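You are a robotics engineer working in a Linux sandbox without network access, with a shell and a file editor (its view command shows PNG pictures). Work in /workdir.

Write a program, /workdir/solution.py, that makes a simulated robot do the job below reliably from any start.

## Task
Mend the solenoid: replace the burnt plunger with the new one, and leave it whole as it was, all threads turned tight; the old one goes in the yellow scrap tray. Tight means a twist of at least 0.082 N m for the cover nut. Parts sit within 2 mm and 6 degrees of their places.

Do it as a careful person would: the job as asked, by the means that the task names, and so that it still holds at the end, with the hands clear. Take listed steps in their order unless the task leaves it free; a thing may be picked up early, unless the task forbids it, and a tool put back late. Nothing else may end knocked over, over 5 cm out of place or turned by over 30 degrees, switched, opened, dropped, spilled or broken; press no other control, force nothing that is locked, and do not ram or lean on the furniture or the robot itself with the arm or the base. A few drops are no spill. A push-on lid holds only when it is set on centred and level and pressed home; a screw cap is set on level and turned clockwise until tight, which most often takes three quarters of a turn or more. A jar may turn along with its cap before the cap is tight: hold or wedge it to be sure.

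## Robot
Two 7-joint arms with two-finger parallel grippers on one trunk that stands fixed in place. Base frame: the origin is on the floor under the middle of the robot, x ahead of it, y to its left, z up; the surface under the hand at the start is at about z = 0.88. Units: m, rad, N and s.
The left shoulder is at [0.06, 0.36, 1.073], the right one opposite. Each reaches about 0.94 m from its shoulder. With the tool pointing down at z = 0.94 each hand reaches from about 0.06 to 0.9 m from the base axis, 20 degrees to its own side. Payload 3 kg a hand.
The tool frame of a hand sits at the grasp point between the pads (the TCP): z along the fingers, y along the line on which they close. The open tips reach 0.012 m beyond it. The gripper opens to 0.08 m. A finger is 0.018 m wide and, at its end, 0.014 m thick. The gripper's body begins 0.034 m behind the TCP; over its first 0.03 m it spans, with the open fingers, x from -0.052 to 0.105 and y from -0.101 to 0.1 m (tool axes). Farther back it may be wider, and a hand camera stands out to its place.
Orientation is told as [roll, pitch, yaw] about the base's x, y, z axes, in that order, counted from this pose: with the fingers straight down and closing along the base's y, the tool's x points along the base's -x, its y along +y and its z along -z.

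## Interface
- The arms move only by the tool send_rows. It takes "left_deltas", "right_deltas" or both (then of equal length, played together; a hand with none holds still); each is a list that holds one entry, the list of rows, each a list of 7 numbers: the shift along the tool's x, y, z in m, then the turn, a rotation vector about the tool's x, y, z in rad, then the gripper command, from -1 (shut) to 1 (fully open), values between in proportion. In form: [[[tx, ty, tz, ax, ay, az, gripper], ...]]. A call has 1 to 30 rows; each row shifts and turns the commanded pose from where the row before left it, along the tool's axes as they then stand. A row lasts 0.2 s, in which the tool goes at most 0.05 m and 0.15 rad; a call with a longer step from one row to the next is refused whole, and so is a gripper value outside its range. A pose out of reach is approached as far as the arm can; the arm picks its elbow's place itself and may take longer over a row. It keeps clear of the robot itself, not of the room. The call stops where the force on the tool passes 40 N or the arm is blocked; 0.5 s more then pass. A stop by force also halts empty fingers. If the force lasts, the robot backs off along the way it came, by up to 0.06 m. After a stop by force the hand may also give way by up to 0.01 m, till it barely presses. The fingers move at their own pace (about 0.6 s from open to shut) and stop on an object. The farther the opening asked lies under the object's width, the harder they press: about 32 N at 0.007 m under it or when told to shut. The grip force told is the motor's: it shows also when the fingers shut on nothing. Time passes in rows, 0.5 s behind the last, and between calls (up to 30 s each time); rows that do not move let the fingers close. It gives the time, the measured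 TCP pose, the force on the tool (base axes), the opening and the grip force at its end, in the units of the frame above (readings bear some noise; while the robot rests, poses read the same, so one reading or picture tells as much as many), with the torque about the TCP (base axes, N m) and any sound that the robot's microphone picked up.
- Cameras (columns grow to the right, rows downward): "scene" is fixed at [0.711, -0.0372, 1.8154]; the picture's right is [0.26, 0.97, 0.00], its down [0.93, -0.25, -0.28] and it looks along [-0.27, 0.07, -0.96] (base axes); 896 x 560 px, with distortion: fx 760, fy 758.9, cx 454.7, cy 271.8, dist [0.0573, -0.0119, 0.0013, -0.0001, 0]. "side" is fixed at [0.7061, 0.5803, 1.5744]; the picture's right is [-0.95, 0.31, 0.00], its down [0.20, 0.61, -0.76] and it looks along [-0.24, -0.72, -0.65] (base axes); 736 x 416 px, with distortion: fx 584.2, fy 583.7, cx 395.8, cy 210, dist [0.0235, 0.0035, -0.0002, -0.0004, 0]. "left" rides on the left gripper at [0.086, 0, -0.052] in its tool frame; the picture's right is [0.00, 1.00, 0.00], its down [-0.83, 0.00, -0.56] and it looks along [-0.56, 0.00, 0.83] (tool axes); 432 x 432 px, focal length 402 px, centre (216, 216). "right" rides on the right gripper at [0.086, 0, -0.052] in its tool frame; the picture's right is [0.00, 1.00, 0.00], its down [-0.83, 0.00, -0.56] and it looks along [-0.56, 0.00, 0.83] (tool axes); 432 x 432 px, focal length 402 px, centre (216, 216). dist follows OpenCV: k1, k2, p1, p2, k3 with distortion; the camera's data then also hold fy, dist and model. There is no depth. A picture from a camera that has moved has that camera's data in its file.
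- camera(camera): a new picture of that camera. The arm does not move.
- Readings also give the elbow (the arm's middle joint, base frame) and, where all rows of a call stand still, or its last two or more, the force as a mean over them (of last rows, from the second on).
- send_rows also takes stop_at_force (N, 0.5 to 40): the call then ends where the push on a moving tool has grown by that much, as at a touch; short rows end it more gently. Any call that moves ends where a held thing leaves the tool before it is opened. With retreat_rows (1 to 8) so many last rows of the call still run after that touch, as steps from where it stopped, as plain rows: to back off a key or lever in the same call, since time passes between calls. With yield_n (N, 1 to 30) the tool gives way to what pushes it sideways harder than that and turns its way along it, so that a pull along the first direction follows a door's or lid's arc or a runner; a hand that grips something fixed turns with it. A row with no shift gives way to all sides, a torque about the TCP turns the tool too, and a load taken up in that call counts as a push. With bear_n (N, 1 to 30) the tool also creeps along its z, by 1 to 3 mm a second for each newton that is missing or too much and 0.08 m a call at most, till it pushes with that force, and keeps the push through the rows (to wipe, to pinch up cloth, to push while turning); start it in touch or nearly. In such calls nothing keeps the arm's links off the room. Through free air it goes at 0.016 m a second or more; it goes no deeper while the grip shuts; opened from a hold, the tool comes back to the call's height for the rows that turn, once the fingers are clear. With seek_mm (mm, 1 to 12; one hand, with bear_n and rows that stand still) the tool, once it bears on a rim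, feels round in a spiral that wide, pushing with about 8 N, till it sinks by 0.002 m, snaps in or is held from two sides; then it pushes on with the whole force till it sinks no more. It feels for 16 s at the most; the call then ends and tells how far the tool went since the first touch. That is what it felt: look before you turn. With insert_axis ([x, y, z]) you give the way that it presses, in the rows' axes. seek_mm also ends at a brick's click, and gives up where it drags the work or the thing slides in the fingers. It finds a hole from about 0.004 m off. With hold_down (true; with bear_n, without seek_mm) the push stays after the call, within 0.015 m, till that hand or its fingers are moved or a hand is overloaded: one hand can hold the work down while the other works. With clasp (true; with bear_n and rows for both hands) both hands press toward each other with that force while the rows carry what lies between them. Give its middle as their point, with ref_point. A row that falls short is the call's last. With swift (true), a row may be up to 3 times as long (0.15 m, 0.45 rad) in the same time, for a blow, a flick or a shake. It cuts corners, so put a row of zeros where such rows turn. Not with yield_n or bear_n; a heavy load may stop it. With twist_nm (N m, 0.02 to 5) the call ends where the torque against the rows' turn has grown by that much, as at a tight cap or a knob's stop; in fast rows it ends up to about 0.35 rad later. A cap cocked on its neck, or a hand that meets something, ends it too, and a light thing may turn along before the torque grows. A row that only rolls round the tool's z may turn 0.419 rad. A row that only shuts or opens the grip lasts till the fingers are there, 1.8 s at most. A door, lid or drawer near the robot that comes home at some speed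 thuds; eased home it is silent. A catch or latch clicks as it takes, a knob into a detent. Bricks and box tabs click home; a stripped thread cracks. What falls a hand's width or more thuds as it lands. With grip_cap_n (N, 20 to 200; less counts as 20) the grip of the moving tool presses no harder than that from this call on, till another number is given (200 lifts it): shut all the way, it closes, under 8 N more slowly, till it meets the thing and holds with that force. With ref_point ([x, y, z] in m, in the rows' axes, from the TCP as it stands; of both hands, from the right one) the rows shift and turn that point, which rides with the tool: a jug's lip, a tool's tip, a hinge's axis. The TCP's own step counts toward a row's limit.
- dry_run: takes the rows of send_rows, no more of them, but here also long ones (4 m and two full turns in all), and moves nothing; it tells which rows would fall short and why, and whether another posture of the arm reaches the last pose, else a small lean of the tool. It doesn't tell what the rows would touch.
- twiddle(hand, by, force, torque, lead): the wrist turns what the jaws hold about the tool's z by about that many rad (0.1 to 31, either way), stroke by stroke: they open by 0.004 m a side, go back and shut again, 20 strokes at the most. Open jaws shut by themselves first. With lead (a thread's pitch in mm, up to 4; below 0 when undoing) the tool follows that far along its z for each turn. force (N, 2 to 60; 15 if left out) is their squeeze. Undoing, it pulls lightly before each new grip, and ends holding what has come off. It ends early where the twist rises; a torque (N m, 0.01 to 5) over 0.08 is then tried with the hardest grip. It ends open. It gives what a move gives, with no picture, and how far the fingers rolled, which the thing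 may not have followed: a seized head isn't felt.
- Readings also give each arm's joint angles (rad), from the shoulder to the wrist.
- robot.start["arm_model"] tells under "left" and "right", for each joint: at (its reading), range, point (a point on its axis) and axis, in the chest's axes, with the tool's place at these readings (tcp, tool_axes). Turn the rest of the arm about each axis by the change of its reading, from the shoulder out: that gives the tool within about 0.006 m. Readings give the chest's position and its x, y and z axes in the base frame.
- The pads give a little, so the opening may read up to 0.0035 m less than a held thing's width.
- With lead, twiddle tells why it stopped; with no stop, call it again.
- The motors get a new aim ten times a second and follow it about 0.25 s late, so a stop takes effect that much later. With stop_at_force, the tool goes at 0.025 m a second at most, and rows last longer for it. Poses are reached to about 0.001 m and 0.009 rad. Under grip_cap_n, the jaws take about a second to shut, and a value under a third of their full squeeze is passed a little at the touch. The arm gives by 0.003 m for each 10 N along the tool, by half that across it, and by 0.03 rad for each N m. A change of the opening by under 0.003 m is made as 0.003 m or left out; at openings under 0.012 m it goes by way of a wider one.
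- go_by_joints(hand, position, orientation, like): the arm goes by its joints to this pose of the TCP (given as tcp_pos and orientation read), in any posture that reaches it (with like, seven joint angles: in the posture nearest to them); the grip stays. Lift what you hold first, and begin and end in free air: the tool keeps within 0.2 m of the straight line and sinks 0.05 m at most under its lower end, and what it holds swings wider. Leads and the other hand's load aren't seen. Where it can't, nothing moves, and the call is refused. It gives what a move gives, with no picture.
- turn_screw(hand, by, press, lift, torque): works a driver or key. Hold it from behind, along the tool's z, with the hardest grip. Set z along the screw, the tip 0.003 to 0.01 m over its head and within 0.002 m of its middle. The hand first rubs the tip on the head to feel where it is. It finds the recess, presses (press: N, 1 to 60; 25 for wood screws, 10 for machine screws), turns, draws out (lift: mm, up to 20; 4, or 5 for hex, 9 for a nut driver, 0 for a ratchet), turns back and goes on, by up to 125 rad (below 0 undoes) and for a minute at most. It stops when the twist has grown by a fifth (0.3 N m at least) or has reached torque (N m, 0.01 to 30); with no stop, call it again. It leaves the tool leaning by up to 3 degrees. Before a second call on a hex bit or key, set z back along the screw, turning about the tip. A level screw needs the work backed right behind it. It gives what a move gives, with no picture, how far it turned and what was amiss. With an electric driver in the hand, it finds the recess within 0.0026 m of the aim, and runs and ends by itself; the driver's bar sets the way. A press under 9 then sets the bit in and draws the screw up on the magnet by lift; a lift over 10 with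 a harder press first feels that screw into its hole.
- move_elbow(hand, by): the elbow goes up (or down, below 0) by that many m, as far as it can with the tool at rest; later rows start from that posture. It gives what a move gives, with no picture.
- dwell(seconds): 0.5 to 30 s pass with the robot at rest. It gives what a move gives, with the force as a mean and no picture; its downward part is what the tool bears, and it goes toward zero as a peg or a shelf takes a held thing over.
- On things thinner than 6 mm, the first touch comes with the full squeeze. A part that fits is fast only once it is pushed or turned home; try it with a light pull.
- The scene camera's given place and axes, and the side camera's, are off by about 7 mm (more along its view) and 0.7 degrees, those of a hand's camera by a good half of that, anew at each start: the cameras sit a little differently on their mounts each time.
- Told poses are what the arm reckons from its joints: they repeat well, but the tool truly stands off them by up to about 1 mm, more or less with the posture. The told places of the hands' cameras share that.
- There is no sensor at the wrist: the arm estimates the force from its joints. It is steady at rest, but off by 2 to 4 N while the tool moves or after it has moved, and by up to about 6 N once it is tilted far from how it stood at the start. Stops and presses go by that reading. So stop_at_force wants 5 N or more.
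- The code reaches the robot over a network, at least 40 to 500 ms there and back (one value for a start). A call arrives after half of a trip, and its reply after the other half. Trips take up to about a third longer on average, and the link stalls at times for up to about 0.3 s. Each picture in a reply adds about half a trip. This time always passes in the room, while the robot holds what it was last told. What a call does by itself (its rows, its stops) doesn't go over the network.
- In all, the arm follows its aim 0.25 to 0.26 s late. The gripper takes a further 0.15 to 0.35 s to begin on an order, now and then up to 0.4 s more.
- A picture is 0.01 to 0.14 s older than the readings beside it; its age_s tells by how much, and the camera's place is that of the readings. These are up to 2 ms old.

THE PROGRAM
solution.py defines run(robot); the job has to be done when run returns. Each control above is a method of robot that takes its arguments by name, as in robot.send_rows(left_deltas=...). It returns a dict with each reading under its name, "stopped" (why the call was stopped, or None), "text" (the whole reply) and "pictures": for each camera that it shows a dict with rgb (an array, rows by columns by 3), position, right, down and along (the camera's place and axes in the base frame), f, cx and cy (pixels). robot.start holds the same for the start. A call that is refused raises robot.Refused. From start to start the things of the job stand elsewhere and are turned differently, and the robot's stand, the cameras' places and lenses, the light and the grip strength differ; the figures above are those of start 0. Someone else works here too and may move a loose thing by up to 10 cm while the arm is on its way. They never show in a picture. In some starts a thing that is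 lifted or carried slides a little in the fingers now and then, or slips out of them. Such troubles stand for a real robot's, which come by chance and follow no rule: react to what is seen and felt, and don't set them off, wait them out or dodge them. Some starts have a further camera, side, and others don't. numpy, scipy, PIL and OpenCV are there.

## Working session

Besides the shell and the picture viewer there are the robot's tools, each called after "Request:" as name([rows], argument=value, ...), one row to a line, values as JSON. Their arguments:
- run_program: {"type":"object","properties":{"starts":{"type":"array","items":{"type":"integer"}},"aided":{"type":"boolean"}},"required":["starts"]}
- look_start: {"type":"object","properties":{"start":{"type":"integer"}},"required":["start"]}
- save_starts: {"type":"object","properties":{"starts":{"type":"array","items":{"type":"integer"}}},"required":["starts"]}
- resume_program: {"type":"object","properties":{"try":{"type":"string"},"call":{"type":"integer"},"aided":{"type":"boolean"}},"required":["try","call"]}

Start 0 reads:
time: 0.0
left_tcp_pos: [0.5119, 0.317, 1.2452]
left_orientation: [0.001, 0.0, 0.0]
left_contact_force: [0.0, 0.0, 0.0]
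left_ft_torque: [0.0, 0.0, 0.0]
left_finger_gap: 0.08
left_grip_force: 0.2
left_joint angles: [0.002, -0.328, 0.079, 1.972, 0.024, 1.496, 0.073]
left_elbow: [0.0359, 0.3539, 1.3989]
right_tcp_pos: [0.5036, -0.1705, 1.229]
right_orientation: [0.0, 0.0, 0.0]
right_contact_force: [0.0, 0.0, 0.0]
right_ft_torque: [0.0, 0.0, 0.0]
right_finger_gap: 0.08
right_grip_force: 0.1
right_joint angles: [0.237, -0.248, 0.145, 1.936, 0.035, 1.452, 0.374]
right_elbow: [0.0589, -0.3479, 1.3992]
chest position: [0.0, 0.0, 1.073]
chest axes: [[1.0, 0.0002, 0.0], [-0.0002, 1.0, 0.0], [0.0, 0.0, 1.0]]
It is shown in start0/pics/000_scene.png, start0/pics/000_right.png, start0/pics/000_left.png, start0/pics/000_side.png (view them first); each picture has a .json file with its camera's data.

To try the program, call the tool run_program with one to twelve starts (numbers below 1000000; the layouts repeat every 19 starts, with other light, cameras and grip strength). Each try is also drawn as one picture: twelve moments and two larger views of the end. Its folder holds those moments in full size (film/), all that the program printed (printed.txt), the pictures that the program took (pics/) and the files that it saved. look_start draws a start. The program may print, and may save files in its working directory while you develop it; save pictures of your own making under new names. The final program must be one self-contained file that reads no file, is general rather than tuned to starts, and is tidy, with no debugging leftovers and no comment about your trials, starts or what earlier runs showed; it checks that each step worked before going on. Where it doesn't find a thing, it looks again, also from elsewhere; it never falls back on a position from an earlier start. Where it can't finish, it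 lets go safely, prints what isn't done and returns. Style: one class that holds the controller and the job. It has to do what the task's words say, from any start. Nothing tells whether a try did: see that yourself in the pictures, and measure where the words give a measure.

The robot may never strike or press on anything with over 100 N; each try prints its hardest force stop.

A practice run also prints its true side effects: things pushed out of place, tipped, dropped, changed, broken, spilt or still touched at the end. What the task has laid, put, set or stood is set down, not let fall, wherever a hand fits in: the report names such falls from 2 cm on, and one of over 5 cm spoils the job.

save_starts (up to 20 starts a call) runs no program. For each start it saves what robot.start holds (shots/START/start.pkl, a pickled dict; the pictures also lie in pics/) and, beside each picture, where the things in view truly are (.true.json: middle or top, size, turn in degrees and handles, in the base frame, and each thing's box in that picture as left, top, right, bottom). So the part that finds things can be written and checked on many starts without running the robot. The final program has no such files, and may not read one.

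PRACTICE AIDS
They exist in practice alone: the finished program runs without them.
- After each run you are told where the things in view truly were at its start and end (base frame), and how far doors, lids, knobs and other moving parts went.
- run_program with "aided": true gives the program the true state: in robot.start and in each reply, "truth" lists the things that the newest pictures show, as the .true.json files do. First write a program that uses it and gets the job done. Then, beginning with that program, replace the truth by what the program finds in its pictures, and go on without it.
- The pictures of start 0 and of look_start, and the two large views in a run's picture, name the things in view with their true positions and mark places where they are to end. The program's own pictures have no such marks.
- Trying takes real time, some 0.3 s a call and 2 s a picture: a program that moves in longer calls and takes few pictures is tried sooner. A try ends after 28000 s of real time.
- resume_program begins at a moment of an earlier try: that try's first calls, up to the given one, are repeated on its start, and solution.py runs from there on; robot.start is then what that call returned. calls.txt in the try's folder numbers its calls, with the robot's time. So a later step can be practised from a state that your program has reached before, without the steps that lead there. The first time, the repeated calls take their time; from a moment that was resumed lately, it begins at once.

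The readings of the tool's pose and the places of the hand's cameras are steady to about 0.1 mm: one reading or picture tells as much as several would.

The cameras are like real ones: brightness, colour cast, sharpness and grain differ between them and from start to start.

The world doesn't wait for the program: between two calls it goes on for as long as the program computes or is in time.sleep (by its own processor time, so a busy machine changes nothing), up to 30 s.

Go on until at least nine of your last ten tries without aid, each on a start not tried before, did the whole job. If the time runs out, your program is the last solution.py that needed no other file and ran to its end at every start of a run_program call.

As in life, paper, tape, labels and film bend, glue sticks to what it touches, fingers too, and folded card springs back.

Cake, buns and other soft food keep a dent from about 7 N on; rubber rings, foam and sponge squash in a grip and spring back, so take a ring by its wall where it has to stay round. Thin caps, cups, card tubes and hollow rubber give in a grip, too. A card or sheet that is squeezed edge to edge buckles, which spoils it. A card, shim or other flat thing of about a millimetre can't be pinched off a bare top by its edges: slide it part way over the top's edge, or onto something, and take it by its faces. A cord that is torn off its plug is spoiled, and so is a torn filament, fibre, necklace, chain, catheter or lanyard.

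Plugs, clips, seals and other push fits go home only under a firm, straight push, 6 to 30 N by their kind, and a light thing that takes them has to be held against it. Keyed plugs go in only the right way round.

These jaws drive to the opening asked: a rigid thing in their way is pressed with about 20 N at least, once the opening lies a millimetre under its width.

```bash
cd /workdir; ls -laR . | head -50; for f in start0/pics/*.json; do echo $f; cat $f; echo; done; nproc; free -g; python3 -c "import cv2, scipy, numpy; print(cv2.__version__, scipy.__version__, numpy.__version__)"; pip list 2>/dev/null
```

```text
.:
total 16
drwxr-xr-x  4 agent agent 4096 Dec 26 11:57 .
drwxr-xr-x 22 root  root  4096 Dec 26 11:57 ..
drwxr-xr-x  2 agent agent 4096 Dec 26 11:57 pics
drwxr-xr-x  3 agent agent 4096 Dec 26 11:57 start0

./pics:
total 8
drwxr-xr-x 2 agent agent 4096 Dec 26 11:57 .
drwxr-xr-x 4 agent agent 4096 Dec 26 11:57 ..

./start0:
total 12
drwxr-xr-x 3 agent agent 4096 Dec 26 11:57 .
drwxr-xr-x 4 agent agent 4096 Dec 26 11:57 ..
drwxr-xr-x 2 agent agent 4096 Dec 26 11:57 pics

./start0/pics:
total 1580
drwxr-xr-x 2 agent agent   4096 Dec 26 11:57 .
drwxr-xr-x 3 agent agent   4096 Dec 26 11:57 ..
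-rw-r--r-- 1 agent agent    192 Jan  1  1970 000_left.json
-rw-r--r-- 1 agent agent 268995 Jan  1  1970 000_left.png
-rw-r--r-- 1 agent agent    197 Jan  1  1970 000_right.json
-rw-r--r-- 1 agent agent 261249 Jan  1  1970 000_right.png
-rw-r--r-- 1 agent agent    275 Jan  1  1970 000_scene.json
-rw-r--r-- 1 agent agent 674598 Jan  1  1970 000_scene.png
-rw-r--r-- 1 agent agent    275 Jan  1  1970 000_side.json
-rw-r--r-- 1 agent agent 382363 Jan  1  1970 000_side.png
start0/pics/000_left.json
{"position": [0.4254, 0.3166, 1.297], "right": [0.0011, 1.0, 0.0008], "down": [0.8259, -0.0015, 0.5638], "along": [0.5638, -0.0, -0.8259], "f": 401.8, "cx": 216.0, "cy": 216.0, "age_s": 0.038}
start0/pics/000_right.json
{"position": [0.4169, -0.1698, 1.2809], "right": [0.0003, 1.0, -0.0007], "down": [0.8262, 0.0002, 0.5634], "along": [0.5634, -0.0008, -0.8262], "f": 401.8, "cx": 216.0, "cy": 216.0, "age_s": 0.017}
start0/pics/000_scene.json
{"position": [0.711, -0.0372, 1.8154], "right": [0.2563, 0.9666, 0.0], "down": [0.9285, -0.2462, -0.278], "along": [-0.2687, 0.0712, -0.9606], "f": 760.0, "cx": 454.7, "cy": 271.8, "fy": 758.9, "dist": [0.0573, -0.0119, 0.0013, -0.0001, 0], "model": "radial", "age_s": 0.098}
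start0/pics/000_side.json
{"position": [0.7061, 0.5803, 1.5744], "right": [-0.9492, 0.3146, 0.0], "down": [0.203, 0.6127, -0.7638], "along": [-0.2403, -0.725, -0.6454], "f": 584.2, "cx": 395.8, "cy": 210.0, "fy": 583.7, "dist": [0.0235, 0.0035, -0.0002, -0.0004, 0], "model": "radial", "age_s": 0.104}
2
               total        used        free      shared  buff/cache   available
Mem:               3           0           3           0           0           3
Swap:              0           0           0
4.12.0 1.16.1 2.3.5
```

View /workdir/start0/pics/000_scene.png

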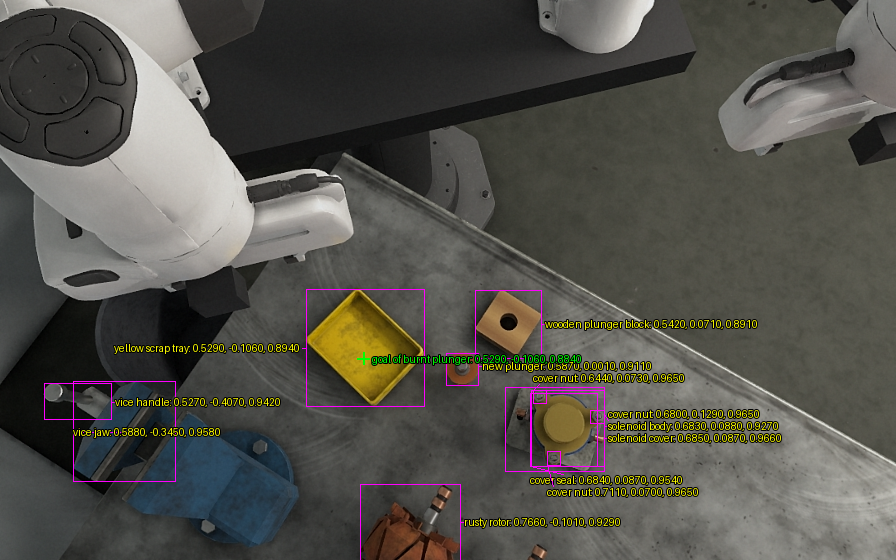

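View /workdir/start0/pics/000_right.png

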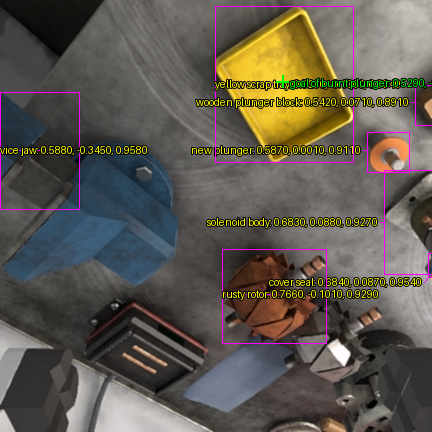

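View /workdir/start0/pics/000_left.png

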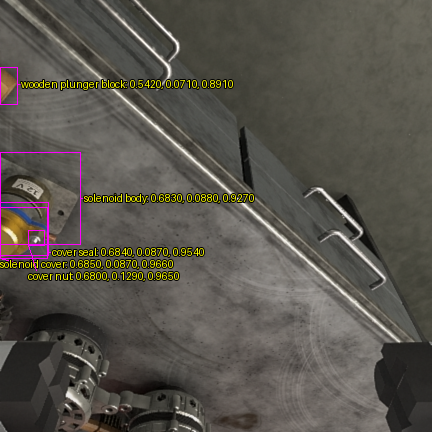

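View /workdir/start0/pics/000_side.png

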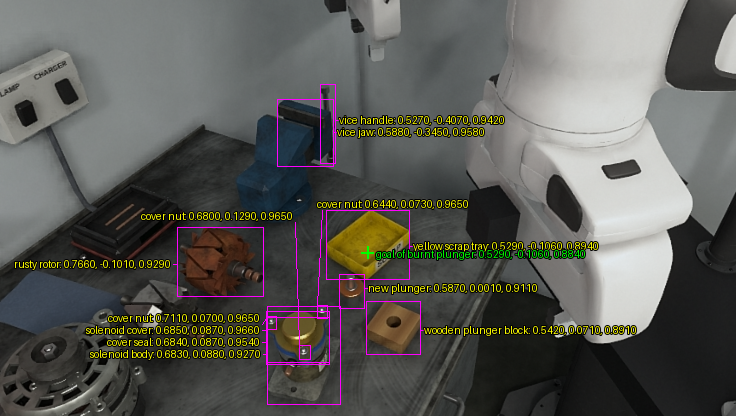

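Request:
save_starts(starts=[0,1,2,3,4,5,6,7,8,9,10,11,12,13,14,15,16,17,18])

```text
shots/0: start.pkl, pics/000_scene.true.json, pics/000_right.true.json, pics/000_left.true.json, pics/000_side.true.json
shots/1: start.pkl, pics/000_scene.true.json, pics/000_right.true.json, pics/000_left.true.json, pics/000_side.true.json
shots/2: start.pkl, pics/000_scene.true.json, pics/000_right.true.json, pics/000_left.true.json, pics/000_side.true.json
shots/3: start.pkl, pics/000_scene.true.json, pics/000_right.true.json, pics/000_left.true.json, pics/000_side.true.json
shots/4: start.pkl, pics/000_scene.true.json, pics/000_right.true.json, pics/000_left.true.json, pics/000_side.true.json
shots/5: start.pkl, pics/000_scene.true.json, pics/000_right.true.json, pics/000_left.true.json, pics/000_side.true.json
shots/6: start.pkl, pics/000_scene.true.json, pics/000_right.true.json, pics/000_left.true.json, pics/000_side.true.json
shots/7: start.pkl, pics/000_scene.true.json, pics/000_right.true.json, pics/000_left.true.json, pics/000_side.true.json
shots/8: start.pkl, pics/000_scene.true.json, pics/000_right.true.json, pics/000_left.true.json, pics/000_side.true.json
shots/9: start.pkl, pics/000_scene.true.json, pics/000_right.true.json, pics/000_left.true.json, pics/000_side.true.json
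shots/10: start.pkl, pics/000_scene.true.json, pics/000_right.true.json, pics/000_left.true.json, pics/000_side.true.json
shots/11: start.pkl, pics/000_scene.true.json, pics/000_right.true.json, pics/000_left.true.json, pics/000_side.true.json
shots/12: start.pkl, pics/000_scene.true.json, pics/000_right.true.json, pics/000_left.true.json, pics/000_side.true.json
shots/13: start.pkl, pics/000_scene.true.json, pics/000_right.true.json, pics/000_left.true.json, pics/000_side.true.json
shots/14: start.pkl, pics/000_scene.true.json, pics/000_right.true.json, pics/000_left.true.json, pics/000_side.true.json
shots/15: start.pkl, pics/000_scene.true.json, pics/000_right.true.json, pics/000_left.true.json, pics/000_side.true.json
shots/16: start.pkl, pics/000_scene.true.json, pics/000_right.true.json, pics/000_left.true.json, pics/000_side.true.json
shots/17: start.pkl, pics/000_scene.true.json, pics/000_right.true.json, pics/000_left.true.json, pics/000_side.true.json
shots/18: start.pkl, pics/000_scene.true.json, pics/000_right.true.json, pics/000_left.true.json, pics/000_side.true.json
```

```bash
cd /workdir; ls shots/0 shots/0/pics; cat shots/0/pics/000_scene.true.json; echo; python3 -c "
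import pickle
d=pickle.load(open('shots/0/start.pkl','rb'))
for k,v in d.items():
    if k=='pictures':
        for c,p in v.items(): print(c,{a:(b if a!='rgb' else b.shape) for a,b in p.items()})
    else: print(k,':',v)
"
```

```text
shots/0:
pics
start.pkl

shots/0/pics:
000_left.json
000_left.png
000_left.true.json
000_right.json
000_right.png
000_right.true.json
000_scene.json
000_scene.png
000_scene.true.json
000_side.json
000_side.png
000_side.true.json
{"time_s": 0.0, "things": [{"name": "solenoid body", "centre": [0.683, 0.088, 0.927], "size": [0.104, 0.082, 0.094], "yaw": -123.0, "tilt": 0, "foot_top_z": [0.88, 0.974], "box": [505, 387, 604, 471]}, {"name": "new plunger", "centre": [0.587, 0.001, 0.911], "size": [0.038, 0.038, 0.062], "yaw": 172.0, "tilt": 0, "foot_top_z": [0.88, 0.942], "box": [446, 353, 478, 385]}, {"name": "cover seal", "centre": [0.684, 0.087, 0.954], "size": [0.083, 0.08, 0.005], "yaw": -123.0, "tilt": 0, "foot_top_z": [0.952, 0.957], "box": [530, 393, 597, 466]}, {"name": "solenoid cover", "centre": [0.685, 0.087, 0.966], "size": [0.082, 0.078, 0.018], "yaw": -123.0, "tilt": 0, "foot_top_z": [0.957, 0.975], "box": [531, 390, 604, 466]}, {"name": "cover nut", "centre": [0.711, 0.07, 0.965], "size": [0.012, 0.014, 0.011], "yaw": -123.0, "tilt": 0, "foot_top_z": [0.96, 0.971], "box": [547, 451, 560, 465]}, {"name": "cover nut", "centre": [0.68, 0.129, 0.965], "size": [0.012, 0.014, 0.011], "yaw": -123.0, "tilt": 0, "foot_top_z": [0.96, 0.971], "box": [590, 410, 604, 423]}, {"name": "cover nut", "centre": [0.644, 0.073, 0.965], "size": [0.012, 0.014, 0.011], "yaw": -123.0, "tilt": 0, "foot_top_z": [0.96, 0.971], "box": [533, 390, 546, 403]}, {"name": "yellow scrap tray", "top": [0.529, -0.106, 0.884], "size": [0.104, 0.08], "yaw": -147.0}, {"name":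 "vice jaw", "centre": [0.588, -0.345, 0.958], "moves": "slides", "axis": [-0.71, -0.71, 0.0], "now": 0.03, "shut_open": [0.0, 0.09], "box": [73, 381, 175, 481]}, {"name": "yellow scrap tray", "centre": [0.529, -0.106, 0.894], "size": [0.115, 0.09, 0.028], "yaw": -147.0, "tilt": 0, "foot_top_z": [0.88, 0.908], "box": [306, 289, 424, 406]}, {"name": "vice handle", "centre": [0.527, -0.407, 0.942], "handles": [[0.523, -0.41, 1.002]], "moves": "turns", "axis": [-0.71, -0.71, 0.0], "pivot": [0.53, -0.403, 0.942], "now": 2160.0, "shut_open": [0.0, 6480.0], "box": [44, 383, 111, 419]}, {"name": "rusty rotor", "centre": [0.766, -0.101, 0.929], "size": [0.098, 0.098, 0.15], "yaw": -135.0, "tilt": 90, "foot_top_z": [0.875, 0.982], "box": [360, 484, 460, 562]}, {"name": "wooden plunger block", "centre": [0.542, 0.071, 0.891], "size": [0.059, 0.059, 0.022], "yaw": -137.0, "tilt": 0, "foot_top_z": [0.88, 0.902], "box": [475, 290, 541, 358]}]}
stopped : None
text : time: 0.0
left_tcp_pos: [0.5119, 0.317, 1.2452]
left_orientation: [0.001, 0.0, 0.0]
left_contact_force: [0.0, 0.0, 0.0]
left_ft_torque: [0.0, 0.0, 0.0]
left_finger_gap: 0.08
left_grip_force: 0.2
left_joint angles: [0.002, -0.328, 0.079, 1.972, 0.024, 1.496, 0.073]
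left_elbow: [0.0359, 0.3539, 1.3989]
right_tcp_pos: [0.5036, -0.1705, 1.229]
right_orientation: [0.0, 0.0, 0.0]
right_contact_force: [0.0, 0.0, 0.0]
right_ft_torque: [0.0, 0.0, 0.0]
right_finger_gap: 0.08
right_grip_force: 0.1
right_joint angles: [0.237, -0.248, 0.145, 1.936, 0.035, 1.452, 0.374]
right_elbow: [0.0589, -0.3479, 1.3992]
chest position: [0.0, 0.0, 1.073]
chest axes: [[1.0, 0.0002, 0.0], [-0.0002, 1.0, 0.0], [0.0, 0.0, 1.0]]
time : 0.0
left_tcp_pos : [0.5119, 0.317, 1.2452]
left_orientation : [0.001, 0.0, 0.0]
left_contact_force : [0.0, 0.0, 0.0]
left_ft_torque : [0.0, 0.0, 0.0]
left_finger_gap : 0.08
left_grip_force : 0.2
left_joint angles : [0.002, -0.328, 0.079, 1.972, 0.024, 1.496, 0.073]
left_elbow : [0.0359, 0.3539, 1.3989]
right_tcp_pos : [0.5036, -0.1705, 1.229]
right_orientation : [0.0, 0.0, 0.0]
right_contact_force : [0.0, 0.0, 0.0]
right_ft_torque : [0.0, 0.0, 0.0]
right_finger_gap : 0.08
right_grip_force : 0.1
right_joint angles : [0.237, -0.248, 0.145, 1.936, 0.035, 1.452, 0.374]
right_elbow : [0.0589, -0.3479, 1.3992]
chest position : [0.0, 0.0, 1.073]
chest axes : [[1.0, 0.0002, 0.0], [-0.0002, 1.0, 0.0], [0.0, 0.0, 1.0]]
scene {'position': array([ 0.711 , -0.0372,  1.8154]), 'right': array([0.2563, 0.9666, 0.    ]), 'down': array([ 0.9285, -0.2462, -0.278 ]), 'along': array([-0.2687,  0.0712, -0.9606]), 'f': 760.0, 'cx': 454.7, 'cy': 271.8, 'fy': 758.9, 'dist': array([ 0.0573, -0.0119,  0.0013, -0.0001,  0.    ]), 'model': 'radial', 'age_s': 0.098, 'rgb': (560, 896, 3)}
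right {'position': array([ 0.4169, -0.1698,  1.2809]), 'right': array([ 3.e-04,  1.e+00, -7.e-04]), 'down': array([8.262e-01, 2.000e-04, 5.634e-01]), 'along': array([ 5.634e-01, -8.000e-04, -8.262e-01]), 'f': 401.8, 'cx': 216.0, 'cy': 216.0, 'age_s': 0.017, 'rgb': (432, 432, 3)}
left {'position': array([0.4254, 0.3166, 1.297 ]), 'right': array([1.1e-03, 1.0e+00, 8.0e-04]), 'down': array([ 0.8259, -0.0015,  0.5638]), 'along': array([ 0.5638, -0.    , -0.8259]), 'f': 401.8, 'cx': 216.0, 'cy': 216.0, 'age_s': 0.038, 'rgb': (432, 432, 3)}
side {'position': array([0.7061, 0.5803, 1.5744]), 'right': array([-0.9492,  0.3146,  0.    ]), 'down': array([ 0.203 ,  0.6127, -0.7638]), 'along': array([-0.2403, -0.725 , -0.6454]), 'f': 584.2, 'cx': 395.8, 'cy': 210.0, 'fy': 583.7, 'dist': array([ 0.0235,  0.0035, -0.0002, -0.0004,  0.    ]), 'model': 'radial', 'age_s': 0.104, 'rgb': (416, 736, 3)}
arm_model : {'left': {'at': [0.00157, -0.32777, 0.07767, 1.9724, 0.02409, 1.49557, 0.07278], 'range': [[-2.86234, 2.86234], [-1.72788, 1.72788], [-2.86234, 2.86234], [0.10472, 3.03687], [-2.86234, 2.86234], [-0.57596, 3.12414], [-3.64774, 2.07694]], 'point': [[0.06, 0.36, 0.0], [0.06, 0.36, 0.0], [-0.0418, 0.3602, 0.2992], [0.0361, 0.3536, 0.3257], [0.424, 0.3231, 0.3793], [0.424, 0.3231, 0.3793], [0.5118, 0.3167, 0.2723]], 'axis': [[0.0, 0.0, -1.0], [0.0016, 1.0, 0.0], [0.322, -0.0005, -0.9467], [0.0751, 0.9969, 0.025], [-0.9945, 0.0731, 0.0746], [0.0733, 0.9973, 0.0009], [-0.0007, -0.0009, 1.0]], 'slides': [False, False, False, False, False, False, False], 'tcp': [0.5119, 0.3168, 0.1723], 'tool_axes': [[-1.0, 0.0006, -0.0007], [0.0006, 1.0, 0.0009], [0.0007, 0.0009, -1.0]]}, 'right': {'at': [0.23824, -0.24853, 0.14434, 1.93505, 0.03508, 1.45229, 0.37385], 'range': [[-2.86234, 2.86234], [-1.72788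, 1.72788], [-2.86234, 2.86234], [0.10472, 3.03687], [-2.86234, 2.86234], [-0.57596, 3.12414], [-3.64774, 2.07694]], 'point': [[0.06, -0.36, 0.0], [0.06, -0.36, 0.0], [-0.0155, -0.3783, 0.3063], [0.0586, -0.3481, 0.3264], [0.4215, -0.2026, 0.363], [0.4215, -0.2026, 0.363], [0.5035, -0.1705, 0.256]], 'axis': [[0.0, 0.0, 1.0], [-0.236, 0.9718, 0.0], [-0.239, -0.058, 0.9693], [-0.3689, 0.9288, -0.0354], [0.9244, 0.3627, -0.118], [-0.3653, 0.9309, -0.0006], [0.0005, -0.0004, -1.0]], 'slides': [False, False, False, False, False, False, False], 'tcp': [0.5036, -0.1705, 0.156], 'tool_axes': [[-1.0, -0.0001, -0.0005], [-0.0001, 1.0, -0.0004], [0.0005, -0.0004, -1.0]]}}
```

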